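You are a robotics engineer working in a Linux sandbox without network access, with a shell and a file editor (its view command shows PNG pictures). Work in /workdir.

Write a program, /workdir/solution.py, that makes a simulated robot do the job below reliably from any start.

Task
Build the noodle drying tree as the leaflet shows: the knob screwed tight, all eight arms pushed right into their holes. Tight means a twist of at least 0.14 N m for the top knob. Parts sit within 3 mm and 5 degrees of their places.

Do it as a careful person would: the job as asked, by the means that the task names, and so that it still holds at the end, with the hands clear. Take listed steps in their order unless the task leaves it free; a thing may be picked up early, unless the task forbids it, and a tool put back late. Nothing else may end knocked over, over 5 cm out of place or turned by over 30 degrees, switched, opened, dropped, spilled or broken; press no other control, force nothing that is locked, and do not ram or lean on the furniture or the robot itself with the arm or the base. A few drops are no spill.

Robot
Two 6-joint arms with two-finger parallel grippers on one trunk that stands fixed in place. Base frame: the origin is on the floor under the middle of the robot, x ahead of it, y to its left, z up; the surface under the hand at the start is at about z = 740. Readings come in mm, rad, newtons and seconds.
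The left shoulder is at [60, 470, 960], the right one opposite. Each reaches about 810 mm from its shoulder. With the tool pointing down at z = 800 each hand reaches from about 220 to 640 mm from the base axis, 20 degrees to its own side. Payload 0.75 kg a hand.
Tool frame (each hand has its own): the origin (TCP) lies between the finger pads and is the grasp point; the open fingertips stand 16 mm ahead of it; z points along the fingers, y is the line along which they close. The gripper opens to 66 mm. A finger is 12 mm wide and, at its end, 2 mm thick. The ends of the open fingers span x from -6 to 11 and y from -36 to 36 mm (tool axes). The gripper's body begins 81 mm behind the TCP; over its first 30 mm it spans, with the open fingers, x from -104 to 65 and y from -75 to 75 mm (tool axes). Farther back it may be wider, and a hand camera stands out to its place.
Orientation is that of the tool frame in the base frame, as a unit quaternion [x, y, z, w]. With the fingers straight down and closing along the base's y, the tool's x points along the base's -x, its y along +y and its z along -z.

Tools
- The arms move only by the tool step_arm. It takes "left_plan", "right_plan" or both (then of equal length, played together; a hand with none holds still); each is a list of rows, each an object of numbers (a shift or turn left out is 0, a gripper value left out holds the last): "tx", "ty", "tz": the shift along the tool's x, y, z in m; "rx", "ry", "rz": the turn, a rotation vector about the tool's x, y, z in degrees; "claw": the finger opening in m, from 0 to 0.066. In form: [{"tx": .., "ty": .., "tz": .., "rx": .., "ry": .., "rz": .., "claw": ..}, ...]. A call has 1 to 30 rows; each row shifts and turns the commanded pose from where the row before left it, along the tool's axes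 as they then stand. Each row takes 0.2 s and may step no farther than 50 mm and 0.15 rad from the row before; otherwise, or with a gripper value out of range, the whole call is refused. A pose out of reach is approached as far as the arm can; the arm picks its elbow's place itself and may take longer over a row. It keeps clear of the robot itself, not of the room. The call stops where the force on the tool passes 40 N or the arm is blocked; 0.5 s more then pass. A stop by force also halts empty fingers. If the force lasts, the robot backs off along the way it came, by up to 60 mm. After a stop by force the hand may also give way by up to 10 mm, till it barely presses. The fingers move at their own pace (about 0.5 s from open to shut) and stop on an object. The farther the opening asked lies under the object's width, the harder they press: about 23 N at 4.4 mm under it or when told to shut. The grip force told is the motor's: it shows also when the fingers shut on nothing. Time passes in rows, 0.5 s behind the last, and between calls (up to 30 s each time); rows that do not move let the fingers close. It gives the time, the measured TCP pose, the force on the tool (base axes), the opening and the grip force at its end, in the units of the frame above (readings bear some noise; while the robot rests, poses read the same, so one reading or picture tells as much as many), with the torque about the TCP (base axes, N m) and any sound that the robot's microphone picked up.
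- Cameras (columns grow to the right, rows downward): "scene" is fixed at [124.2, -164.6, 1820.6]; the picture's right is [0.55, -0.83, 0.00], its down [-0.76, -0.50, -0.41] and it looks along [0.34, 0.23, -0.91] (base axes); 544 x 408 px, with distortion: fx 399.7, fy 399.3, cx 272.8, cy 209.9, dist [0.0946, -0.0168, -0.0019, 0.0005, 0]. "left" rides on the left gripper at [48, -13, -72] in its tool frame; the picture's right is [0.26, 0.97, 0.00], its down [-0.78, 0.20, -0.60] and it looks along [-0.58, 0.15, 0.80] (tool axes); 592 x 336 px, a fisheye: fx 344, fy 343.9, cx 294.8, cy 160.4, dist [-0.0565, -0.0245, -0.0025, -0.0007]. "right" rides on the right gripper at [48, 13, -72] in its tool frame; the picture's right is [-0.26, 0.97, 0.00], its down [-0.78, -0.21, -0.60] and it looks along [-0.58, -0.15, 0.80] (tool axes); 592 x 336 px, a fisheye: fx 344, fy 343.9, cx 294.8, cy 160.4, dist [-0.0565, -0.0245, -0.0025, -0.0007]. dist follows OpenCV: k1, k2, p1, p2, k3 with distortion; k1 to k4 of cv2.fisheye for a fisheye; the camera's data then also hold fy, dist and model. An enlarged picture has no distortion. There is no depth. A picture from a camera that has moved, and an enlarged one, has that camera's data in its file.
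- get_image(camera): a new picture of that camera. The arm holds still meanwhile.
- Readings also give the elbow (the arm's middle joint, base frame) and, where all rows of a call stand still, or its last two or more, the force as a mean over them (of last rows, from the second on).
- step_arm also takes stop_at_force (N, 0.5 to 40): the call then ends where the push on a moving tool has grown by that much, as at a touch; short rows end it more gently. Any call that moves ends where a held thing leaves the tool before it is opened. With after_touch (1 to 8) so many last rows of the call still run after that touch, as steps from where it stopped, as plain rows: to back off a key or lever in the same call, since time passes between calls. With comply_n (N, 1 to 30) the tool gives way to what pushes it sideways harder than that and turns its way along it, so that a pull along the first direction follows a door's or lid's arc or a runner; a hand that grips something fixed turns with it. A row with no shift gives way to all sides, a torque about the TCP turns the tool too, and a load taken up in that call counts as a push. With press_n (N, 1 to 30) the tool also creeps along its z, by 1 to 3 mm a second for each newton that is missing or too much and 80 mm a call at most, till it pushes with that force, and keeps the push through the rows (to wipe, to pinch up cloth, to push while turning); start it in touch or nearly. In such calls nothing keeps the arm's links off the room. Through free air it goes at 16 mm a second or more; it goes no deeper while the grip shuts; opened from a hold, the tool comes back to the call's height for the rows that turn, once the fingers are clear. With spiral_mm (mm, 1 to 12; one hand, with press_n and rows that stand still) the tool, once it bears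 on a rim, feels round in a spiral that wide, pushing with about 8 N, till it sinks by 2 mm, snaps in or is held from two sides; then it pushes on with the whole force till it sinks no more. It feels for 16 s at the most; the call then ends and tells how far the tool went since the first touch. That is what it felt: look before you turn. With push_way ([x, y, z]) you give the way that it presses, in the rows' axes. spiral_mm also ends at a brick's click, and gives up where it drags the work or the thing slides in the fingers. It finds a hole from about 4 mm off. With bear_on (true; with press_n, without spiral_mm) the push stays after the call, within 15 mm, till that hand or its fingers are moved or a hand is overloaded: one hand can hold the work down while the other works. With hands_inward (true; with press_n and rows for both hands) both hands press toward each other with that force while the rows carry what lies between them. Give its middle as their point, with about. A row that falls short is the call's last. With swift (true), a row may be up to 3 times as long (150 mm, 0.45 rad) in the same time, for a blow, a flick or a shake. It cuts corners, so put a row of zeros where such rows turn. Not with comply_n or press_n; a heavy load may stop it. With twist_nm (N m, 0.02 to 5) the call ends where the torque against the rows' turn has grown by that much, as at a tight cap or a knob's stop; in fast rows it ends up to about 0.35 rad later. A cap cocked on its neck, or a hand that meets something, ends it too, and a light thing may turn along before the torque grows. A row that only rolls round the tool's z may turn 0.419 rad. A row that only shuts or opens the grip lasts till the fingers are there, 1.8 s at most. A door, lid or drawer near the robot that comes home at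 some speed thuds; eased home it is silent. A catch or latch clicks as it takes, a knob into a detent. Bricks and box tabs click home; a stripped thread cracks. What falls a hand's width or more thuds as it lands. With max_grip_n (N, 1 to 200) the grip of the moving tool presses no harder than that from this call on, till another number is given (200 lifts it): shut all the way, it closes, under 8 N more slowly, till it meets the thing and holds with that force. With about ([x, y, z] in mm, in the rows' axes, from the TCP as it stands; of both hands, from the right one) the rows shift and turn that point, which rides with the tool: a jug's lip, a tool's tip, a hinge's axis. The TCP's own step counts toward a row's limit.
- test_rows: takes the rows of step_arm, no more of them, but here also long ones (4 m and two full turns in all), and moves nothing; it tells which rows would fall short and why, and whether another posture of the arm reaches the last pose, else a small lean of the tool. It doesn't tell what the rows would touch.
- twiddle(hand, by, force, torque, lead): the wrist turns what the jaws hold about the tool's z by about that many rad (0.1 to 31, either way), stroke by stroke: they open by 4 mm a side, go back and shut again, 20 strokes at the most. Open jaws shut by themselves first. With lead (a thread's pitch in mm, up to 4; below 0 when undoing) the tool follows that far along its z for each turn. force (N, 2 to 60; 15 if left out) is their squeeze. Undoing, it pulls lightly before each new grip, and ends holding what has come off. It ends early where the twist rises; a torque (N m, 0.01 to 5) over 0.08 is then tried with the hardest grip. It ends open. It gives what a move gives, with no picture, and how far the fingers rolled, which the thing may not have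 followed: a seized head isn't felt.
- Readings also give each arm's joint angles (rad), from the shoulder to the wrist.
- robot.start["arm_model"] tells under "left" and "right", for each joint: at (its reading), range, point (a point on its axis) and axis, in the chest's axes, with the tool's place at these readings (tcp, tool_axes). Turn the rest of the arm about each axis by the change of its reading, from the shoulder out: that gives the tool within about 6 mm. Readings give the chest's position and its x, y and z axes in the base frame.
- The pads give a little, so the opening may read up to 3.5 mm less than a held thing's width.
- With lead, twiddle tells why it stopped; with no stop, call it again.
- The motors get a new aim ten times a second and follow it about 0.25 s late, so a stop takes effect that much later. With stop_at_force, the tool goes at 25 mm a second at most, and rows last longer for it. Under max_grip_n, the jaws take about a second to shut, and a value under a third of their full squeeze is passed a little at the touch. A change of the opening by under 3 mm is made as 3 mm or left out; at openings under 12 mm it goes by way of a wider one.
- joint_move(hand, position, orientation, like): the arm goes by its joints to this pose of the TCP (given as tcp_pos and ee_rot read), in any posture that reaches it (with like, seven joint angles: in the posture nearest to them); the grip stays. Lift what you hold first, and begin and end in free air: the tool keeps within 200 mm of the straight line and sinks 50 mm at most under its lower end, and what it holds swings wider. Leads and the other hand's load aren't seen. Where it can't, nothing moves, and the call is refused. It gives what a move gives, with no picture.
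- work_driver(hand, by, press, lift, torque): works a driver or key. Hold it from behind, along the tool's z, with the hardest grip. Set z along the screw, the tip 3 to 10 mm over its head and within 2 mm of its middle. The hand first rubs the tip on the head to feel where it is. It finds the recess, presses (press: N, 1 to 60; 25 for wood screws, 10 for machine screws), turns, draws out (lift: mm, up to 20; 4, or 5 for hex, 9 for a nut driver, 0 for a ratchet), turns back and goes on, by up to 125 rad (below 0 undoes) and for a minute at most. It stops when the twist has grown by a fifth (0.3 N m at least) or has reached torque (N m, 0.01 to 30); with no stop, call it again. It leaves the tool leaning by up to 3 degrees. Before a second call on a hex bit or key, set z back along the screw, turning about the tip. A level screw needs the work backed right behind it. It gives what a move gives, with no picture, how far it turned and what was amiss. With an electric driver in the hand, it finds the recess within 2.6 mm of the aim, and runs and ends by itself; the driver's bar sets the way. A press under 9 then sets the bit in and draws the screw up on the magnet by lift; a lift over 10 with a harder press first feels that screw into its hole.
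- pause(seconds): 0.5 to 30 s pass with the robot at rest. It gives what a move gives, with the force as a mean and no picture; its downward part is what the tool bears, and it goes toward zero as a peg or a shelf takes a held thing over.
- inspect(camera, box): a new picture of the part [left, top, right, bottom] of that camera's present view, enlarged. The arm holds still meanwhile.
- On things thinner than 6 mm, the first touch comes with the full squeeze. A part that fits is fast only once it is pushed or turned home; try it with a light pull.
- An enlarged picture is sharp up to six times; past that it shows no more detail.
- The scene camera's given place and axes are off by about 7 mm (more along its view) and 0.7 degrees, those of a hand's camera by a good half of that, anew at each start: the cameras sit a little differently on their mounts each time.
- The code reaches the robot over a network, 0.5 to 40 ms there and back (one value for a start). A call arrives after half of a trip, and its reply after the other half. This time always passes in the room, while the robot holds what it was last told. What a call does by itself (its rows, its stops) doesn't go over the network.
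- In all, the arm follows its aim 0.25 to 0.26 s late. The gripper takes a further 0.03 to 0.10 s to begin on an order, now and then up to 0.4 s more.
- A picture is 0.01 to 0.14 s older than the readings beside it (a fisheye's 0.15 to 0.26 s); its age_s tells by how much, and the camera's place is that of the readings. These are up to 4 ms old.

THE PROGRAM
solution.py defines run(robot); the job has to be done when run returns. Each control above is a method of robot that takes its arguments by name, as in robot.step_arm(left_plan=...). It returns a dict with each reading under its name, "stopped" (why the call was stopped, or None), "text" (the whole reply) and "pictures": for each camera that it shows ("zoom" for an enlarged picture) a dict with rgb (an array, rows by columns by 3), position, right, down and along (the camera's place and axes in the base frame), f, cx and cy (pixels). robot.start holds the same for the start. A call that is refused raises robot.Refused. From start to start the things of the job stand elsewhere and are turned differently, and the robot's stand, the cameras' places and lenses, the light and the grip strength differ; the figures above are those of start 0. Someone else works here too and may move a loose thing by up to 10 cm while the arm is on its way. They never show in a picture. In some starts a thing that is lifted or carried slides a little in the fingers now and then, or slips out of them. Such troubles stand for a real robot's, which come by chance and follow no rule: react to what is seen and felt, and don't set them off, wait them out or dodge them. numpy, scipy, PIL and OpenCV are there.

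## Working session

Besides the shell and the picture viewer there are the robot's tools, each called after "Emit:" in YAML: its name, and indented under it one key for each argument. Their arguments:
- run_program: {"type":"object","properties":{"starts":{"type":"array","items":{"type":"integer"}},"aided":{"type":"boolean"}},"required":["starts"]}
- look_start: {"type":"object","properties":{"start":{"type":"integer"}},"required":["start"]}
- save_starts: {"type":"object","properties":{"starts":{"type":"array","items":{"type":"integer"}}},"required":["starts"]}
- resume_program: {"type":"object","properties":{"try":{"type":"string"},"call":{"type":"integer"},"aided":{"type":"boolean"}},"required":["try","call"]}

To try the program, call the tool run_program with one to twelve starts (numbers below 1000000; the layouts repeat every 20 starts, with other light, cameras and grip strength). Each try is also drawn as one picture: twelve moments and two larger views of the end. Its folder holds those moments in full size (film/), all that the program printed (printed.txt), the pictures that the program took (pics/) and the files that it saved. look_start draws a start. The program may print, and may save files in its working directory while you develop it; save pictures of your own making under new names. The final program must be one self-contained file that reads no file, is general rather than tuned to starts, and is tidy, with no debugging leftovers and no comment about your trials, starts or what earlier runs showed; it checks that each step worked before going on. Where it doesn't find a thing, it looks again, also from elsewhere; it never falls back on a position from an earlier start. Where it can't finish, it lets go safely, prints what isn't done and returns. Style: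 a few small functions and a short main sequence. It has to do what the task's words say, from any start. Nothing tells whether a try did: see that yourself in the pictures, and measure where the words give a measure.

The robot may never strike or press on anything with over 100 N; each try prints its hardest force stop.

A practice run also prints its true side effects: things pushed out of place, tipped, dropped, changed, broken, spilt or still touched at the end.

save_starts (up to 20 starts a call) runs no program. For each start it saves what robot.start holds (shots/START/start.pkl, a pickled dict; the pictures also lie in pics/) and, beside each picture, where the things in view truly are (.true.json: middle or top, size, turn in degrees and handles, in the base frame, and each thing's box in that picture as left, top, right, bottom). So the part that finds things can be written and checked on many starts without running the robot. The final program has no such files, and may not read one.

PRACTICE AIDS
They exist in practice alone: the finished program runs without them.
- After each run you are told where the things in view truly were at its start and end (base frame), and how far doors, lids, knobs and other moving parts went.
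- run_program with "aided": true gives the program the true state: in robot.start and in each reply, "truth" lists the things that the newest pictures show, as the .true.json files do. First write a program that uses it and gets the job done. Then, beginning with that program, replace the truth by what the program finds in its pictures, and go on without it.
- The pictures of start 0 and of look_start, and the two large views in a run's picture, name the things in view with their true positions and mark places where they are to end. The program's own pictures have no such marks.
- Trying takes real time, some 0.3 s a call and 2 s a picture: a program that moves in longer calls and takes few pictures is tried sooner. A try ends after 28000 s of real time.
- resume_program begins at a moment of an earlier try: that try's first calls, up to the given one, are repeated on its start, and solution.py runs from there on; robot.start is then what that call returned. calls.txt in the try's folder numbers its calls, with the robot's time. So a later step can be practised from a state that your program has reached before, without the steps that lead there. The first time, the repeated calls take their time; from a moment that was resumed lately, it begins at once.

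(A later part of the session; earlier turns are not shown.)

```bash
cd /workdir; cat src/70_build.py
```

```text
# ---------------------------------------------------------------- seating a part

# For each part of the stack: the heights on the post of its middle and of where it enters, and its pitch.
STACK = {'long sleeve': (-40.5, 98.5, 15), 'dark hub': (21.5, 98.5, 90), 'short sleeve': (53.5, 98.5, 15),
         'red hub': (85.5, 98.5, 90), 'washer': (103.0, 114.5, 15), 'knob': (121.5, 114.5, 15)}
STUD_TOP, HOLE_DEPTH, THREAD_PITCH, STROKE, TIGHT, KNOB_GRIP = 114.5, 18.0, 1.0, 2.6, 0.25, 8.0
# How far each part can shift and turn on what carries it, from the base outward.
PLAY = {'post': spread(0, [0, 0, 2]), 'long sleeve': spread([0.7, 0.7, 0], 0), 'dark hub': spread(0, [0, 0, 1]),
        'short sleeve': spread([0.7, 0.7, 0], 0), 'red hub': spread(0, [0, 0, 1]), 'washer': spread([0.3, 0.3, 0], 0),
        'knob': spread(0, 0)}
# How far out of its seat a part may measure, and how a dowel droops in its hole.
SLACK, DROOP, MOST_TIP = 2.0, 3 * DEG, 1.6 * DEG


def post_seat(shop):
    return Seat('post', shop['base'], pose([0, 0, half_length('post') - 8]), 24, 32, 90)


def stack_seat(shop, kind):
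    middle, entry, pitch = STACK[kind]
    foot = middle - half_length(kind)
    return Seat(kind, shop['post'], pose([0, 0, middle]), entry - foot, STUD_TOP + 6 - foot, pitch)


def dowel_seats(shop, hub):
    """A hub's four seats, the far ones first."""
    holes = [hole_pose(FIRST_HOLE[hub] + k * np.pi / 2) for k in range(4)]
    seats = [Seat('dowel', shop[hub], backed(hole, HOLE_DEPTH - half_length('dowel')), HOLE_DEPTH, HOLE_DEPTH + 18, 15) for hole in holes]
    return sorted(seats, key=lambda seat: -seat.T[0, 3])


def stand_upright(shop):
    """Take the post to be upright again. It is loose in the base, and tips under the lightest push."""
    post = shop['post']
    post.place = post_seat(shop).place @ pose(R=yawed(bearing(post.place[:3, 0])))


def tree_play(shop, sway, tilt):
    """The spreads of the base and of what it carries, with the post tipping by that many degrees."""
    riders = [thing for kind in PLAY for thing in shop.all(kind) if thing.rides_on(shop['base'])]
    return {shop['base']: sway} | {thing: PLAY[thing.kind] + spread(0, [tilt, tilt, 0]) * (thing.kind == 'post') for thing in riders}


def measure(shop, views, part, play, sway, shaky=(), tilt=0.0):
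    """Fit a part and the tree to the views. The spreads widen if nothing fits."""
    stood = {thing: thing.place for thing in shop.things}
    for scale in (1, 3):
        found = shop.refine(views, tree_play(shop, sway * scale, tilt * scale) | {part: play * scale}, shaky, 6 * scale)
        if found.pop(part) > 0.3 and max(found.values()) > 0.3:
            return
        for thing, place in stood.items():
            thing.place = place
    raise Unseen(f'the {part.kind} or the tree is not seen where it should be')


def outlook(part, seat):
    """The point to watch while a part goes into its seat, and the points to have in view."""
    height = seat.entry + 10 if part.kind == 'dowel' else seat.height(part)
    end = seat.above(height - half_length(part.kind))[:3, 3]
    return end, np.vstack([around(end, 70 if part.kind == 'dowel' else 50), part.corners[norm(part.corners - end) < 160]])


def sight(shop, arm, part, seat):
    """Measure a held part against the tree, with the other hand's camera from two sides. Returns its last view."""
    observer, (end, points), views, level = shop.partner(arm), outlook(part, seat), [], part.kind == 'dowel'
    arm.relax()
    for azimuth, dip, distance in ((-25, 15, 240), (25, 55, 240)) if level else ((45, 20, 200), (-25, 20, 200)):
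        shop.watch(observer, [end], azimuth, dip, distance, [part, *shop.all('post'), shop['base']], views)
        views.append(shop.look(observer, points))
    play = spread(3, {'knob': 0, 'post': [3, 3, 0.6]}.get(part.kind, 3))
    measure(shop, views + [shop.look(arm)], part, play, spread([3, 3, 2], [0, 0, 1]), views, 0.5 * level)
    return views[-1]


def wiggle(arm, part, seat, height):
    """Push on toward that height in small circles, twisting to and fro."""
    circles = [pose(yawed(a) @ [1.5, 0, 0], yawed(2.5 * DEG * np.sin(a / 2))) for a in range(13)] + [np.eye(4)]
    path = [arm.solve(seat.above(height) @ circle @ inv(part.place), arm.q) for circle in circles]
    arm.follow([q for q in path if q is not None])


def enter(arm, part, seat):
    """Start a held part into its seat. The knob catches on the stud by a light push."""
    if part.entered and seat.height(part) < seat.entry + 1:
        return
    seat.close_in(part, seat.hover, 2)
    arm.glide(seat.tool(part, seat.entry + 6), 3, learn=0.6)
    seat.close_in(part, seat.entry + 3.5, 8)
    seat.close_in(part, seat.entry - 3.5, 1)
    if part.kind not in ('knob', 'dowel'):
        arm.glide(seat.tool(part, seat.entry - 9), 1.5)
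        if seat.height(part) > seat.entry - 5:
            wiggle(arm, part, seat, seat.entry - 10)
            if seat.height(part) > seat.entry - 5:
                back_out(arm, part, seat)
    part.entered = True


def back_out(arm, part, seat):
    arm.glide(seat.tool(part, seat.hover + 4), 4)
    part.entered = False
    raise Trouble(f'the {part.kind} did not go in')


def height_seen(shop, dowel, seat, view):
    """A held dowel's height over its seat, by another look from where the view was taken."""
    again = shop.look(view.arm, view.points)
    again.T = view.T @ inv(view.told) @ again.told
    found = shop.refine([again], tree_play(shop, spread([0.7, 0.7, 0], 0), 2) | {dowel: spread(0.5, 1)}, reach=10)
    if max(found[thing] for thing in (seat.anchor, shop['red hub'], shop['knob'])) < 0.3:
        stand_upright(shop)
        raise Trouble('the top of the tree is not seen where it should be')
    return seat.height(dowel)


def pressing_pose(shop, arm, dowel, shifts):
    """The easiest free pose for shut fingertips on the knob, while the other hand makes these shifts, and a posture over it."""
    room, options = Room(shop, arm), []
    for shift in shifts:
        room.make_way(shift)
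    for lean, aside in itertools.product(range(25, 76, 10), range(-90, 91, 15)):
        T = pose(-2 * dowel.axis) @ on_knob(shop, arm, lean, aside)
        high = arm.solve(lifted(T, 25))
        if high is not None and arm.straight(high, lifted(T, -30), 14):
            options.append((strain(high) + abs(lean - 35) / 60 + abs(aside) / 90, T, high))
    for _, T, high in sorted(options, key=lambda option: option[0]):
        if room.clearance(high, 0) > 8 and room.clearance(arm.solve(lifted(T, 6), high), 0) > 2 and room.route(high, 0, 12):
            return T, high
    raise Trouble(f'the {arm.side} hand cannot reach the knob')


@contextmanager
def steadying(shop, arm, dowel, shifts):
    """Keep a finger pressed on the knob, and give its hand's view of the tree.

    The post and the red hub are loose: left free, they rock the arms out of their holes.
    """
    T, high = pressing_pose(shop, arm, dowel, shifts)
    arm.set_gap(0)
    shop.travel(arm, high)
    try:
        arm.settle(lifted(T, 20), 2)
        arm.glide(lifted(T, 6), 3)
        arm.settle(lifted(T, 2), 2)
        arm.play([{}] * 8, press_n=5, push_way=(-arm.T[2, :3]).tolist(), bear_on=True)
        view = shop.look(arm)
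        found = shop.refine([view], {shop[kind]: spread(0, 0) for kind in ('base', *STACK)}, [view])
        if abs(gap_to(T, arm.T)[2]) > 6 or max(found.values()) < 0.3:
            raise Trouble('the finger does not rest on the knob')
        yield view
    finally:
        arm.swing(arm.q)
        arm.glide(lifted(arm.T, 25), 3)


def push_in(shop, arm, dowel, seat, view):
    """Push a held dowel toward the bottom of its hole, following the hole as the post tips. Returns the height that is left."""
    height = height_seen(shop, dowel, seat, view)
    for _ in range(7):
        tip = norm(shop['post'].axis[:2])
        if height < 1 or tip > MOST_TIP:
            break
        arm.glide(seat.tool(dowel, max(height - (7 if height < seat.entry - 3 else 3.5), -2.5)), 1.5)
        height = height_seen(shop, dowel, seat, view)
    stand_upright(shop)
    return height


def insert(shop, arm, dowel, seat, view):
    """Put a held dowel in its hole, ease the post back and let go."""
    for _ in range(3):
        enter(arm, dowel, seat)
        height = push_in(shop, arm, dowel, seat, view)
        if height < 3:
            break
        arm.glide(seat.tool(dowel, height + 5), 1.5)
    else:
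        back_out(arm, dowel, seat)
    if seat.height(dowel) < height - 2.5:
        arm.glide(seat.tool(dowel, height - 1), 1.5)
    dowel.ride_on(seat.anchor)
    dowel.T = seat.above(0)
    let_go(arm, dowel)


def push_home(shop, dowel, seat):
    """Take a dowel that stands out of its hole, and push it in."""
    arm, grip, opening = choose_hand(shop, dowel, ways_to_go_on(shop, dowel, seat))
    dowel.ride_on(shop['base'])
    view = come_up(shop, arm, dowel, grip, opening)
    if shop.refine([view], {shop['base']: spread([3, 3, 2], 0), dowel: spread(0.5, 1)}, reach=8)[dowel] < 0.3:
        raise Trouble('the dowel is no longer where it was')
    with steadying(shop, shop.partner(arm), dowel, [run_up(dowel) * arm.T[:3, 2], -(seat.height(dowel) + 4) * dowel.axis]) as view:
        close_on(arm, dowel, grip)
        seat.take_spin_of(dowel)
        insert(shop, arm, dowel, seat, view)


def lower(arm, part, seat):
    for height in [*np.arange(seat.height(part) - 30, 8, -30), -2.5]:
        arm.glide(seat.tool(part, height), 5)


def regrip(shop, arm, knob):
    """Roll back with open fingers and take the knob again where it is seen: the post is loose, and leans."""
    knob.ride_on(None)
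    arm.set_gap(WIDTHS['knob'] + 16)
    arm.roll(STROKE)
    if not confirm(shop, [shop.look(arm)], knob, 0.25, 8):
        raise Trouble('the knob is not seen between the fingers')
    arm.settle(pose(knob.at + KNOB_GRIP * UP, arm.T[:3, :3]))
    arm.relax()
    arm.set_gap(0)
    knob.ride_on(arm)
    if not holds(arm, knob):
        raise Trouble('the knob is no longer between the fingers')


def tighten(arm, knob):
    """Turn on in small steps. Returns whether the twist got high enough."""
    for _ in range(12):
        if arm.roll(arm.command[5] - 0.04) or not holds(arm, knob):
            break
        if abs(arm.call('pause', seconds=0.5)[f'{arm.side}_moment'][2]) > TIGHT:
            return True
    return False


def screw_down(shop, arm, knob):
    """Turn the knob stroke by stroke till it resists, then tighten it."""
    for _ in range(14):
        arm.relax()
        start = arm.q[5]
        resists = arm.roll(-STROKE, 0.25, twist_nm=0.08)
        knob.T = lifted(knob.T, -THREAD_PITCH * (start - arm.q[5]) / (2 * np.pi))
        if resists and holds(arm, knob) and tighten(arm, knob):
            arm.roll(arm.command[5] + 0.05, 0.03)
            return
        regrip(shop, arm, knob)
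    knob.entered = False
    raise Trouble('the knob does not get tight')


def seat_part(shop, arm, part, seat):
    """Put a held part in its seat and let go, or else pass it on. A knob held aslant is only started on the stud."""
    if not seat.engages(part) and not carry(shop, arm, part, seat):
        return hand_over(shop, arm, part, seat) if part.kind == 'dowel' else put_down(shop, arm, part, stopovers(shop, arm, seat))
    seat.take_spin_of(part)
    view = sight(shop, arm, part, seat)
    if part.kind == 'dowel':
        if sum(dowel.carrier is shop['red hub'] for dowel in shop.all('dowel')) < 2:
            return insert(shop, arm, part, seat, view)
        with steadying(shop, view.arm, part, [-(seat.height(part) + 4) * part.axis, retreat(arm, part)]) as view:
            return insert(shop, arm, part, seat, view)
    enter(arm, part, seat)
    shop.park(view.arm)
    if part.kind == 'knob' and part.axis @ arm.T[:3, 2] < -0.95:
        screw_down(shop, arm, part)
        seat.fastened = True
    elif part.kind != 'knob':
        lower(arm, part, seat)
    part.ride_on(seat.anchor)
    let_go(arm, part)


def see_on_post(shop, arm, part, seat):
    """Measure a part of the stack. It may have stayed where the hand left it, or slid on."""
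    poses = [seat.above(height) for height in np.arange(0, max(seat.height(part), 0) + 5, 5)]
    points = np.vstack([apply(T, part.shape.corners) for T in poses])
    shop.watch(arm, [points.mean(0)], 0, 20, 200 + 0.6 * np.ptp(points[:, 2]), [part, seat.anchor, *shop.all('post')])
    view = shop.look(arm, np.vstack([points, around(apply(poses[0], -half_length(part.kind) * UP), 60)]))
    likeliest(shop, [view], part, poses, spread(2, [0.5, 0.5, 2]))
    part.T = min(poses, key=lambda T: norm(T[:3, 3] - part.at))
    measure(shop, [view], part, spread([0.4, 0.4, 3], [0, 0, 2]), spread([2, 2, 0], [0, 0, 1]), [view])
    part.T = seat.above(seat.height(part) * (seat.height(part) > SLACK))


def see_in_hub(shop, arm, dowel, seat):
    """Measure a dowel in its hole, where it droops: first its line, then where on that line it ends."""
    stand_upright(shop)
    foot, views = seat.above(0) @ dowel.pivot, []
    dowel.T = nudged(foot, np.r_[0, 0, 0, DROOP * np.cross(UP, foot[:3, 2])]) @ inv(dowel.pivot)
    ends = apply(dowel.T, [[0, 0, -40], [0, 0, 75]])
    for azimuth, dip in (0, 70), (20, 30):
        shop.watch(arm, ends, azimuth, dip, 290, [dowel], views)
        views.append(shop.look(arm, np.vstack([around(ends[1], 25), around(seat.anchor.at, 45)])))
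    measure(shop, views, dowel, spread(0.5, [2, 2, 3]), spread([2, 2, 0.5], [0, 0, 1]), views, 0.5)
    dowel.shape = DOWEL_END
    likeliest(shop, views, dowel, [backed(dowel.T, -height) for height in range(-2, 13, 2)], spread(1, 0), 3)
    dowel.shape = SHAPES['dowel']


def is_seated(shop, part, seat):
    """Look at a part that has been let go in its seat."""
    arm, base = shop.nearest_first(part.at)[0], shop['base']
    part.ride_on(seat.anchor)
    base.T = lifted(base.T, TABLE + half_length('base') - base.at[2])
    shop.park(shop.partner(arm))
    try:
        (see_in_hub if part.kind == 'dowel' else see_on_post)(shop, arm, part, seat)
    except Unseen:
        shop.lose(part)
        raise
    seated = seat.fastened and seat.height(part) < SLACK
    part.ride_on(seat.anchor if seated else None)
    return seated


def give_up_grip(shop, part, seat):
    """Leave a held part in its seat if it has gone in some way, else on the table."""
    arm = part.carrier
    if not part.entered or part.kind == 'dowel' and seat.height(part) > 8:
        if part.entered:
            arm.glide(seat.tool(part, seat.hover), 4)
        return set_aside(shop, part)
    part.ride_on(seat.anchor)
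    let_go(arm, part)


def mount(shop, seat):
    """Take the next step toward having a part in the seat. Returns whether it is there."""
    part = next((t for t in shop.all(seat.kind) if isinstance(t.carrier, Arm) or seat.engages(t)), None)
    if part is None:
        fetch(shop, find(shop, seat.kind), seat)
    elif isinstance(part.carrier, Arm):
        part.attempts += 1
        if part.attempts > 3:
            give_up_grip(shop, part, seat)
        else:
            seat_part(shop, part.carrier, part, seat)
    elif is_seated(shop, part, seat):
        return True
    else:
        (push_home if part.kind == 'dowel' else fetch)(shop, part, seat)
    return False


# ---------------------------------------------------------------- the job

def work_spot(shop):
    """Where the base should stand for a hand to reach down on the knob, and the parts that are in its way there."""
    base, boards = shop['base'], [thing for thing in shop.things if 'board' in thing.kind]
    parts = [thing for thing in shop.things if thing.kind in STACK]
    shifts = np.array([(0, 0, 0)] + [(x, y, 0) for x in range(-280, 100, 10) for y in range(-280, 281, 10)])
    rim = apply(base.T, frame(150, 150, 0).outline(UP, 15)[0])
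    left, right = (level_span(base.at + shifts, arm.shoulder) for arm in (shop.left, shop.right))
    reach, near = np.minimum(left, right + 10), base.at[0] + shifts[:, 0]
    overhang = (shop.table_edge + 8 - rim[:, 0].min() - shifts[:, 0]).clip(0)
    cost = reach.clip(490) + 3 * (reach - 525).clip(0) + 0.3 * np.maximum(left, right) + 2 * (left - 630).clip(0) + 1.5 * overhang
    cost += 3 * (max(335, shop.table_edge + 75) - near).clip(0) + 30 - shop.room_at(rim + shifts[:, None], parts, 99).min(1).clip(0, 30)
    free, best = shop.room_at(rim + shifts[:, None], boards, 45).min(1), (cost[0] - 20, shifts[0], [])
    for k in np.argsort(cost):
        way = rim + np.linspace(0, shifts[k], 15)[:, None]
        if cost[k] < best[0] and free[k] > 8 and shop.room_at(way, boards, 45).min() > min(free[0] - 1, 8):
            blocking = [part for part in parts if part.shape.distance(apply(inv(part.T), way[1:].reshape(-1, 3) * [1, 1, 0] + part.at * UP)) < 6]
            best = min(best, (cost[k] + 50 * len(blocking), shifts[k], blocking), key=lambda option: option[0])
    return best[1:]


def move_tree(shop):
    """Take the next step toward having the base at the work spot. Returns whether it stands there."""
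    locate_base(shop)
    shift, blocking = work_spot(shop)
    if part := shop.load(shop.left) or shop.load(shop.right) or (blocking and locate(shop, blocking[0])):
        set_aside(shop, part, [Thing('base', pose(share * shift) @ shop['base'].T) for share in (0.5, 1)])
    elif shift.any() and not blocking:
        drag(shop, shift)
    return not shift.any()


def drag(shop, shift):
    """Drag the base by the post. The arm gives under the load, so a second pull makes up for what is missing."""
    base, post, level = shop['base'], shop['post'], np.array([1, 1, 0, 0, 0, 0])
    place, seat = post.place, Seat('post', None, pose(shift) @ post.T, 0, 0, 360)
    try:
        arm = pick(shop, post, ((arm, seat, DRAGGING_GRIPS) for arm in shop.nearest_first(seat.T[:3, 3])), lift=0)
    finally:
        post.carrier, post.place = base, place
    start, goal = arm.T, pose(shift) @ arm.T
    try:
        arm.glide(goal, 6)
        arm.glide(nudged(goal, gap_to(arm.T, goal) * level), 3)
    finally:
        base.T = nudged(base.T, gap_to(start, arm.T) * level)
        let_go(arm, post)


def recover(shop, seat=None):
    """After trouble: note what has left a hand, and see whether the base has moved."""
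    for arm in shop.left, shop.right:
        part = shop.load(arm)
        if part and not holds(arm, part):
            if seat and seat.engages(part) and seat.height(part) < seat.entry:
                part.ride_on(seat.anchor)
                part.T = part.T if part.kind in ('knob', 'dowel') else seat.above(0)
            else:
                shop.lose(part)
            let_go(arm, part)
    if shop.all('base') and not any(part.entered for part in shop.things if isinstance(part.carrier, Arm)):
        locate_base(shop)


def persist(shop, step, *seat, tries=16):
    """Repeat a step till it reports that it is done. Returns whether it did so at once."""
    for k in range(tries):
        try:
            if step(shop, *seat):
                return k == 0
        except Trouble as trouble:
            print(f'Trying again: {trouble}.')
            with suppress(Trouble):
                recover(shop, *seat)
    raise Hopeless('it did not work out in many tries')


def build(shop):
    """Build the tree in the leaflet's order, naming each step as it is done."""
    persist(shop, survey, tries=3)
    persist(shop, mount, post_seat(shop))
    yield 'post'
    persist(shop, move_tree)
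    for kind in STACK:
        persist(shop, mount, stack_seat(shop, kind))
        yield kind
    seats = [seat for hub in FIRST_HOLE for seat in dowel_seats(shop, hub)]
    for seat in seats:
        persist(shop, mount, seat)
        yield 'arm'
    for _ in range(4):
        if all([persist(shop, mount, seat) for seat in reversed(seats)]):
            yield 'last check of the arms'
            return
    raise Hopeless('the arms keep creeping out of their holes')


def clear_hands(shop):
    for arm in shop.left, shop.right:
        with suppress(Trouble):
            if part := shop.load(arm):
                set_aside(shop, part)
        with suppress(Trouble):
            shop.park(arm)


def run(robot):
    shop, to_do = Workshop(robot), ['post', *STACK, *['arm'] * 8, 'last check of the arms']
    try:
        for step in build(shop):
            to_do.remove(step)
    except Hopeless as reason:
        print(f'Stopped: {reason}. Not done: {", ".join(to_do)}.')
    clear_hands(shop)
```

```bash
cd /workdir; cat src/50_workshop.py src/55_search.py
```

```text
# ---------------------------------------------------------------- the workshop

TUCKED = -0.35, 1.5
HOLDING = np.array([0.0, -0.2, 1.85, 0.0, 1.3, 0.0])
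# Shifts of the tool: up, toward the shoulder, back along the fingers and to the side.
WAYS_OUT = np.array([(70, 0, 0, 0), (0, 0, 70, 0), (150, 40, 0, 0), (60, 0, 120, 0), (230, 100, 0, 0), (100, 180, 0, 0),
                     (50, 20, 0, 120), (50, 20, 0, -120), (200, 150, 0, 130), (200, 150, 0, -130)])


def spread(mm, degrees):
    """Spreads for a pose; each may be one number or three, in base axes."""
    return np.r_[np.broadcast_to(mm, 3), np.broadcast_to(degrees, 3) * DEG] + 1e-6


class Room:
    """What one arm and its load have to keep clear of as things stand now, or with the other arm in the posture beside."""

    def __init__(self, shop, arm, without=(), beside=None):
        self.arm, partner = arm, shop.partner(arm)
        self.floor = min([TABLE] + [t.corners[:, 2].min() for t in without])
        self.load = [(t.shape, inv(arm.T) @ t.T) for t in shop.things if t.rides_on(arm)]
        standing = [(t.shape, t.T) for t in shop.things if not t.rides_on(arm) and t not in without] + shop.keep_out
        self.large = [(shape, inv(T)) for shape, T in standing if shape.solids[0].radius > 100]
        self.points = np.vstack([apply(T, shape.skin) for shape, T in standing] + [np.zeros((1, 3))])
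        body = partner.body(partner.q, partner.gap) if beside is None else partner.body(beside, 0)
        self.partner = np.vstack([apply(T, shape.skin) for shape, T in body])

    def make_way(self, shift):
        """Leave the other arm room to make that shift."""
        self.partner = np.r_[self.partner, self.partner + shift]

    def clearance(self, q, gap, loaded=False):
        least, tool = 100.0, self.arm.forward(q)
        for shape, T in self.arm.body(q, gap) + [(shape, tool @ grip) for shape, grip in self.load if loaded]:
            corners, back = apply(T, shape.corners), inv(T)
            least = min(least, corners[:, 2].min() - self.floor, shape.distance(apply(back, self.points)),
                        shape.distance(apply(back, self.partner)) - 10,
                        *(large.distance(apply(N, corners)) for large, N in self.large))
        return least

    def ways_out(self, q):
        """Postures to pass on leaving q: raised, drawn in, backed off, to the side, or with the arm tucked up."""
        T = self.arm.forward(q)
        inward = unit((self.arm.shoulder - T[:3, 3]) * [1, 1, 0])
        ways = np.array([UP, inward, -T[:3, 2], np.cross(UP, inward)])
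        found = [self.arm.solve(pose(shift @ ways) @ T, q) for shift in WAYS_OUT]
        found = [p for p in found if p is not None]
        return found + [np.r_[q[0] + swing, TUCKED, q[3:]] for swing in (0, -0.4, 0.4)]

    def route(self, goal, gap, margin=25):
        """Postures between which the arm can swing to the goal, by the shortest free way; or None."""
        arm = self.arm
        nodes = [goal, arm.q, *self.ways_out(goal), *self.ways_out(arm.q)]
        room = cache(lambda k: self.clearance(nodes[k], gap, True))

        def is_free(a, b):
            steps = between(arm, nodes[a], nodes[b], 20)
            return (b == 1 or room(b) > 0.8 * margin) and all(
                self.clearance(steps[k], gap, True) > min(margin, room(a) - 2 + 3 * k, room(b) - 2 + 3 * (len(steps) - 1 - k))
                for k in sorted(range(len(steps)), key=lambda k: k % 5))

        ways, left = [(0, 0, [0])], set(range(len(nodes)))
        while ways:
            _, length, way = heapq.heappop(ways)
            if way[-1] in left and (len(way) == 1 or is_free(*way[-2:])):
                if way[-1] == 1:
                    return [nodes[k] for k in way[::-1]]
                left.remove(way[-1])
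                for k in left:
                    further = length + 0.3 + norm(nodes[k] - nodes[way[-1]])
                    heapq.heappush(ways, (further + norm(nodes[k] - nodes[1]), further, way + [k]))
        return None


def between(arm, a, b, step):
    """Postures from a to b, about step apart at the tool."""
    ways = [gap_to(arm.forward(a + (b - a) * s), arm.forward(a + (b - a) * (s + 0.25))) for s in (0, 0.25, 0.5, 0.75)]
    length = max(sum(max(norm(way[:3]), 250 * norm(way[3:])) for way in ways), 150 * np.abs(b - a).max())
    count = int(np.ceil(length / step - 0.01))
    return [a + (b - a) * (k + 1) / count for k in range(count)]


def hidden_share(screens, eye, points):
    return np.any([solid.hides(apply(inv(T), eye), apply(inv(T), points)) for shape, T in screens for solid in shape.solids], 0).mean()


def placed(view):
    """A hand's view, placed by its arm's calibration."""
    q = view.angles + view.arm.offset
    view.T = view.arm.forward(q) @ view.arm.camera
    view.screens = [(shape, inv(view.T) @ T) for shape, T in view.arm.body(q, view.gap)[:2] + view.beside]
    return view


class Workshop:
    """The two arms and what is known of the things on the table."""

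    def __init__(self, robot):
        self.robot, readings = robot, dict(robot.start)
        self.left, self.right = Arm(robot, 'left', readings), Arm(robot, 'right', readings)
        self.things, self.keep_out, self.table_edge = [], [], 0.0
        self.last_seen, self.ruled_out = [], {}

    def partner(self, arm):
        return self.right if arm is self.left else self.left

    def nearest_first(self, point):
        return sorted((self.left, self.right), key=lambda arm: norm(arm.shoulder - point))

    def all(self, kind):
        return [thing for thing in self.things if thing.kind == kind]

    def __getitem__(self, kind):
        return self.all(kind)[0]

    def loose(self):
        return [thing for thing in self.things if thing.carrier is None]

    def load(self, arm):
        return next((thing for thing in self.things if thing.carrier is arm), None)

    def lose(self, part):
        self.things.remove(part)
        self.last_seen = [part.at]

    def room_at(self, points, things, overhang=0):
        """How far points on the table are from its near edge, from the zones to keep out of and from these things."""
        shapes = [(thing.shape, thing.T) for thing in things] + self.keep_out
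        sides = [ConvexHull(apply(T, shape.corners)[:, :2]).equations for shape, T in shapes]
        return np.min([points[..., 0] + overhang - self.table_edge] + [(points[..., :2] @ s[:, :2].T + s[:, 2]).max(-1) for s in sides], 0)

    def park(self, arm):
        """Put an arm out of the way; one that holds a part stays over the table."""
        rest = HOLDING if self.load(arm) else arm.rest
        if np.abs(arm.q - rest).max() > 0.2:
            self.travel(arm, rest)

    def travel(self, arm, goal):
        """Swing the arm to a posture by a free way."""
        room = Room(self, arm)
        route = room.route(goal, arm.gap) or room.route(goal, arm.gap, 12) or room.route(goal, arm.gap, 3)
        if route is None:
            raise Trouble(f'no free way for the {arm.side} arm')
        arm.swing(arm.q)
        steps = [q for a, b in zip(route, route[1:]) for q in between(arm, a, b, 6)]
        for straight_wrist, stretch in itertools.groupby(steps, key=lambda q: abs(q[4]) < 0.16):
            stretch = list(stretch)
            if straight_wrist:
                arm.swing(stretch[-1])
            else:
                eased = 0.5 - 0.5 * np.cos(np.linspace(0, np.pi, len(stretch) // 4 + 3)[1:])
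                arm.follow([stretch[k] for k in np.round(eased * (len(stretch) - 1)).astype(int)])

    def look(self, arm, points=None):
        """A view from the arm's camera, enlarged around the points if there are any."""
        arm.call('pause', seconds=0.5)
        if points is None:
            picture = self.robot.get_image(camera=arm.side)['pictures'][arm.side]
        else:
            window = Lens(arm.picture).window(apply(inv(arm.T @ arm.camera), points))
            picture = self.robot.inspect(camera=arm.side, box=window)['pictures']['zoom']
        view = View(picture)
        view.arm, view.points, view.angles, view.gap = arm, points, arm.angles(view.told @ inv(arm.told_camera)), arm.gap
        view.poses = {thing: thing.T @ inv(thing.place) for thing in self.things}
        partner = self.partner(arm)
        view.beside = partner.body(partner.q, partner.gap)
        return placed(view)

    def refine(self, views, loose, shaky=(), reach=6.0):
        """Fit the poses of the loose things {thing: spread}, carriers first, and of the shaky views' cameras.

        Returns, for each thing, the share of its outline that found an edge.
        """
        things, shaky = list(loose), list(shaky)
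        poses = [thing.T for thing in things]
        then = [[view.poses[t] @ t.place if isinstance(t.carrier, Arm) else t.T for t in things] for view in views]
        hidden = [(t.shape, t.T) for t in self.things if t not in loose]

        def moved(stood, x):
            shifts = {}
            for thing, T, dx in zip(things, stood, x.reshape(-1, 6)):
                shifts[thing] = shifts.get(thing.carrier, np.eye(4)) @ nudged(T @ thing.pivot, dx) @ inv(T @ thing.pivot)
            return [shifts[thing] @ T for thing, T in zip(things, stood)]

        def model(x):
            sway = dict(zip(shaky, x.reshape(-1, 6)[len(things):]))
            cameras = [inv(nudged(view.T, sway[view]) if view in sway else view.T) for view in views]
            return [camera @ T for camera, stood in zip(cameras, then) for T in moved(stood, x)]

        spreads = np.concatenate([*loose.values()] + [spread(1.5, 0.3)] * len(shaky))
        x = None
        for grain, reaches in (reach / 10, (10, 7, 5)), (reach / 25, (7, 4)), (reach / 60, (5, 3, 2.5)):
            coarse = [v.shrunk(grain * v.f[0] / max(min(norm(gap_to(v.T, T)[:3]) for T in poses), 80), hidden) for v in views]
            x, found, count = fit([(v, t.shape) for v in coarse for t in things], model, spreads, reaches, x)
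        for thing, T in zip(things, moved(poses, x)):
            thing.T = T
        for view, dx in zip(shaky, x.reshape(-1, 6)[len(things):]):
            view.T = nudged(view.T, dx)
        found, count = (a.reshape(len(views), -1).sum(0) for a in (found * count, count))
        return dict(zip(things, found / (count + 10)))

    def watch(self, arm, points, azimuth, dip, distance, subjects=(), unlike=()):
        """Bring the arm's camera to look at some points, as nearly as it can in that azimuth and that steeply down.

        The azimuth counts from the shoulder's bearing, inward. The direction differs from those of the views unlike.
        The other hand is left room to go on with a part that it holds.
        """
        partner, room, options = self.partner(arm), Room(self, arm), []
        point, gap = np.mean(points, 0), arm.gap if self.load(arm) else OPEN
        if held := self.load(partner):
            room.make_way(-40 * held.axis)
        for aside, steeper, farther, roll in itertools.product(range(-75, 76, 15), (0, -10, -22, -35, 12, 25), (0, 50, 110), (0, 30, -30)):
            heading = bearing(point - arm.shoulder) - arm.sign * (azimuth + aside) * DEG
            q = arm.viewing(point, heading, (dip + steeper) * DEG, distance + farther, roll * DEG)
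            if q is not None and abs(q[4]) > 0.2 and dip + steeper > -8:
                options.append((0.5 * strain(q) + abs(aside) / 20 + abs(steeper) / 15 + farther / 70 + abs(roll) / 80, q))
        screens = partner.body(partner.q, partner.gap) + [(t.shape, t.T) for t in self.things if t not in subjects]
        spots = [[p for p in around(middle, 14) if all(shape.distance(apply(inv(T), [p])) > 1 for shape, T in screens)]
                 or [middle + 14 * UP] for middle in points]
        postures = [q for _, q in sorted(options, key=lambda option: option[0])]

        @cache
        def flaws(k):
            eye = (arm.forward(postures[k]) @ arm.camera)[:3, 3]
            alike = max([abs(unit(eye - point) @ unit(view.T[:3, 3] - point)) - 0.68 for view in unlike] + [0])
            hidden = max(hidden_share(screens + arm.body(postures[k], OPEN)[:2], eye, group) for group in spots)
            return int((hidden + 4 * alike) / 0.34)

        for grade, (k, q) in itertools.product(range(3), enumerate(postures)):
            if flaws(k) == grade and room.clearance(q, gap, True) > 20 and room.route(q, arm.gap):
                self.travel(arm, q)
                return arm.set_gap(gap) if gap - arm.gap > 3 else None
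        raise Trouble(f'no place for the {arm.side} camera')


# ---------------------------------------------------------------- looking for things

FLIP = pose(R=turn([np.pi, 0, 0]))
LYING = turn([0, np.pi / 2, 0])
KIT = {'post': 1, 'red hub': 1, 'dark hub': 1, 'long sleeve': 1, 'washer': 1, 'short sleeve': 1, 'knob': 1, 'dowel': 8}
SLABS = 'parts board', 'dowel board', 'base'
REDNESS = {'red hub': (0.55, 2), 'dark hub': (0.1, 0.55), 'knob': (0.15, 0.6), 'washer': (-0.1, 0.5)}


def spot_slab(views, kind, low, high, yaws):
    """The pose of a board or the base, found by its being bluer or redder than the table on all four sides."""
    width, depth, height = np.ptp(SHAPES[kind].solids[0].corners, axis=0)
    plan = Plan(views, low, high, TABLE + height, 6)
    tint = plan.tint(RED, GREEN) if kind == 'base' else plan.tint(BLUE, RED)
    edges, options = plan.rises(tint.clip(np.median(tint[plan.cover > 0.05]))), []
    sides = [Shape([line]).outline(UP, 6) for line in frame(width, depth, 0).lines]
    for R in map(yawed, yaws):
        scores = np.prod([plan.scores(edges, points @ R.T, ways @ R.T).clip(0) + 0.05 for points, ways in sides], 0)
        options.append((scores.max(), R, plan.points.reshape(-1, 3)[scores.argmax()]))
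    _, R, (x, y, _) = max(options, key=lambda option: option[0])
    return pose([x, y, TABLE + half_length(kind)], R)


def ways_to_rest(kind):
    """A part's axes at rest, the height of what it rests on, and the yaws in degrees that differ from above."""
    if kind in ('post', 'dowel'):
        return [(LYING, height, range(0, 180, 3)) for height in (4, 18)]
    return [(np.eye(3), 4, range(0, 90, 15) if 'hub' in kind else [0])] + [(LYING, 4, range(0, 180, 12))] * (kind != 'washer')


def from_above(shape, R):
    eye = 400 * R[2]
    points, ways = shape.outline(eye, 3)
    seen = ~np.any([solid.hides(eye, points) for solid in shape.solids], 0)
    return points[seen] @ R.T, ways[seen] @ R.T


def guesses(shop, views, kind, centre, radius):
    """Poses at which a part's outline shows all round from above, and its colour too."""
    known = [(t.shape, t.T) for t in shop.things if 'board' not in t.kind]
    for R, height, yaws in ways_to_rest(kind):
        points, ways = from_above(SHAPES[kind], R)
        z, rim = TABLE + height - (SHAPES[kind].corners @ R[2]).min(), radius + norm(points).max()
        plan = Plan(views, centre - rim, centre + rim, z + np.median(points[:, 2]), 2.5, known)
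        (least, most), redness = REDNESS.get(kind, (0.0, 0.6)), cv2.blur(plan.tint(RED, GREEN), (5, 5))
        possible = (redness > least) & (redness < most) & (shop.room_at(plan.points, []) > 0)
        for point in shop.ruled_out.get(kind, []):
            possible &= level_span(plan.points, point) > 15
        sides = [np.cos(bearing((points / np.ptp(points, axis=0).clip(1)).T) - k * np.pi / 2) > 0.7 for k in range(4)]
        scores = possible * np.array([np.prod([plan.scores(plan.edges, points[s] @ Y.T, ways[s] @ Y.T) for s in sides], 0)
                                      for Y in map(yawed, np.radians(yaws))])
        for _ in range(3):
            k, row, column = np.unravel_index(scores.argmax(), scores.shape)
            if scores.max() > 0.1 ** 4:
                yield pose([*plan.points[row, column, :2], z], yawed(yaws[k] * DEG) @ R)
            scores[:, norm(plan.points - plan.points[row, column]) < 25] = 0


def best_views(views, point):
    def merit(view):
        pixel = view.pixels_of(point)
        return (view.shows(pixel, 20) and view.clear[int(pixel[1]), int(pixel[0])]) / norm(point - view.T[:3, 3])
    return [view for view in sorted(views, key=merit, reverse=True)[:6] if merit(view)]


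def agreement(shop, views, thing, play, reach=6.0):
    """Fit one thing to the views. Enlarged ones show more than their cameras' places are known to, so these may sway."""
    views = [copy(view) for view in views]
    return shop.refine(views, {thing: play}, [view for view in views if view.model is None and len(views) > 1], reach)[thing]


def likeliest(shop, views, part, poses, play, reach=6.0):
    """Fit a part from the one of these poses that the views bear out best. Returns how well they do."""
    options = []
    for part.T in poses:
        options.append((shop.refine(views, {part: play}, reach=reach)[part], part.T))
    share, part.T = max(options, key=lambda option: option[0])
    return share


def best_fit(shop, views, kind, poses, least):
    """A part at the one of these poses that the views bear out best, or None."""
    options = [(least, None)]
    for T in poses:
        part, near = Thing(kind, T, sure=False), best_views(views, T[:3, 3])
        if len(near) > 1:
            options.append((agreement(shop, near, part, spread(4, [6, 6, 15])), part))
    return max(options, key=lambda option: option[0])[1]


def spot(shop, views, kind, poses, least):
    """Add the part that is at one of these poses, if any is. The knob's and the post's ends take a second look."""
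    part = best_fit(shop, views, kind, poses, least)
    if part and kind == 'knob':
        axes = [np.eye(3), FLIP[:3, :3]] + [yawed(k * np.pi / 5) @ LYING for k in range(10)]
        part = best_fit(shop, views, kind, [pose(part.at, R) for R in axes], 0)
    if part and kind == 'post':
        part = best_fit(shop, views, kind, [backed(part.T, s) @ end for s in range(-48, 49, 8) for end in (np.eye(4), FLIP)], 0)
    if part:
        part.level_out(np.pi if kind == 'knob' else 4 * DEG)
        shop.things.append(part)
    return part


def confirm(shop, views, thing, least=0.33, reach=6.0):
    """Refine the pose of a thing that lies still, if the views show it there."""
    T = thing.T
    if agreement(shop, views, thing, spread([4, 4, 0.8], [0.7, 0.7, 5]), reach) < least:
        thing.T = T
        return False
    thing.level_out(np.pi if thing.kind == 'knob' else 4 * DEG)
    return True


def sweep(shop, centre):
    """Views of the table all round a point."""
    arm, views = shop.nearest_first(centre)[0], []
    shop.park(shop.partner(arm))
    for shift in (-130, -130), (100, -130), (200, 0), (100, 130), (-130, 130), (-50, 0):
        with suppress(Trouble):
            shop.watch(arm, [np.r_[centre[:2] + shift, TABLE]], 0, 65, 380, shop.things)
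            views.append(shop.look(arm))
    return views


def follow_up(shop, views, slab):
    """Find a board or the base again after it has been moved. Returns whether the views show it."""
    T = slab.T
    slab.T = spot_slab(views, slab.kind, slab.at - 260, slab.at + 260, bearing(T[:3, 0]) + np.arange(-44, 45, 2) * DEG)
    found = confirm(shop, views, slab)
    slab.T = slab.T if found else T
    return found


def take_stock(shop, views, centre):
    """Check the loose things that the views show, then look in them for the parts that are missing.

    A part that shows neither at its old place nor elsewhere is left to a closer look.
    """
    doubted = []
    for thing in shop.loose():
        near = best_views(views, thing.at)
        if len(near) < 2 or confirm(shop, near, thing):
            continue
        if thing.kind in SLABS:
            follow_up(shop, views, thing)
        else:
            shop.things.remove(thing)
            doubted.append(thing)
    for kind, count in KIT.items():
        for _ in range(count - len(shop.all(kind))):
            spot(shop, views, kind, guesses(shop, views, kind, centre, 270), 0.35)
    for part in doubted:
        if len(shop.all(part.kind)) < KIT[part.kind] and all(norm(part.at - other.at) > 15 for other in shop.things):
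            shop.things.append(part)


def locate_base(shop):
    """Look at the base, and search for it if it is not there."""
    base = shop['base']
    arm = min(shop.nearest_first(base.at), key=lambda arm: shop.load(arm) is not None)
    shop.park(shop.partner(arm))
    shop.watch(arm, [base.at], 0, 55, 330, shop.things)
    if not confirm(shop, [shop.look(arm, base.corners)], base, 0.5, 10) and not follow_up(shop, sweep(shop, base.at), base):
        raise Trouble('the base is not seen')


def locate(shop, part):
    """Look closely at a loose part, from three sides if need be. Returns the part as it lies there, or None."""
    arm, views = shop.nearest_first(part.at)[0], []
    shop.park(shop.partner(arm))
    for azimuth, dip in (0, 60), (45, 45), (-45, 45):
        with suppress(Trouble):
            shop.watch(arm, [part.at], azimuth, dip, 190 + part.shape.solids[0].radius, [part], views)
            views.append(shop.look(arm, np.vstack([part.corners, around(part.at, 55)])))
            if part.sure and confirm(shop, views, part, 0.4):
                return part
    if len(views) < 2 and part.sure:
        raise Trouble(f'no good look at the {part.kind}')
    shop.things.remove(part)
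    seen = spot(shop, views, part.kind, [part.T, *guesses(shop, views, part.kind, part.at, 30)], 0.3)
    if seen:
        seen.sure = True
    elif part.sure:
        shop.last_seen = [part.at]
    else:
        shop.ruled_out.setdefault(part.kind, []).append(part.at)
    return seen


def find(shop, kind):
    """A loose part of that kind: one that is known, else one near the last place, else one anywhere on the table."""
    def known():
        parts = sorted((part for part in shop.loose() if part.kind == kind), key=lambda part: (part.attempts // 2, not part.sure, -part.at[1]))
        return locate(shop, parts[0]) if parts else None

    if part := known():
        return part
    near = shop.table_edge + 150
    for centre in shop.last_seen + [(near, 0), (near, 320), (near, -320), (near + 220, 320), (near + 180, 0)]:
        centre = np.r_[centre[:2], TABLE]
        views = sweep(shop, centre)
        for _ in range(2):
            take_stock(shop, views, centre)
            if part := known():
                return part
    raise Hopeless(f'found no {kind} on the table')
```

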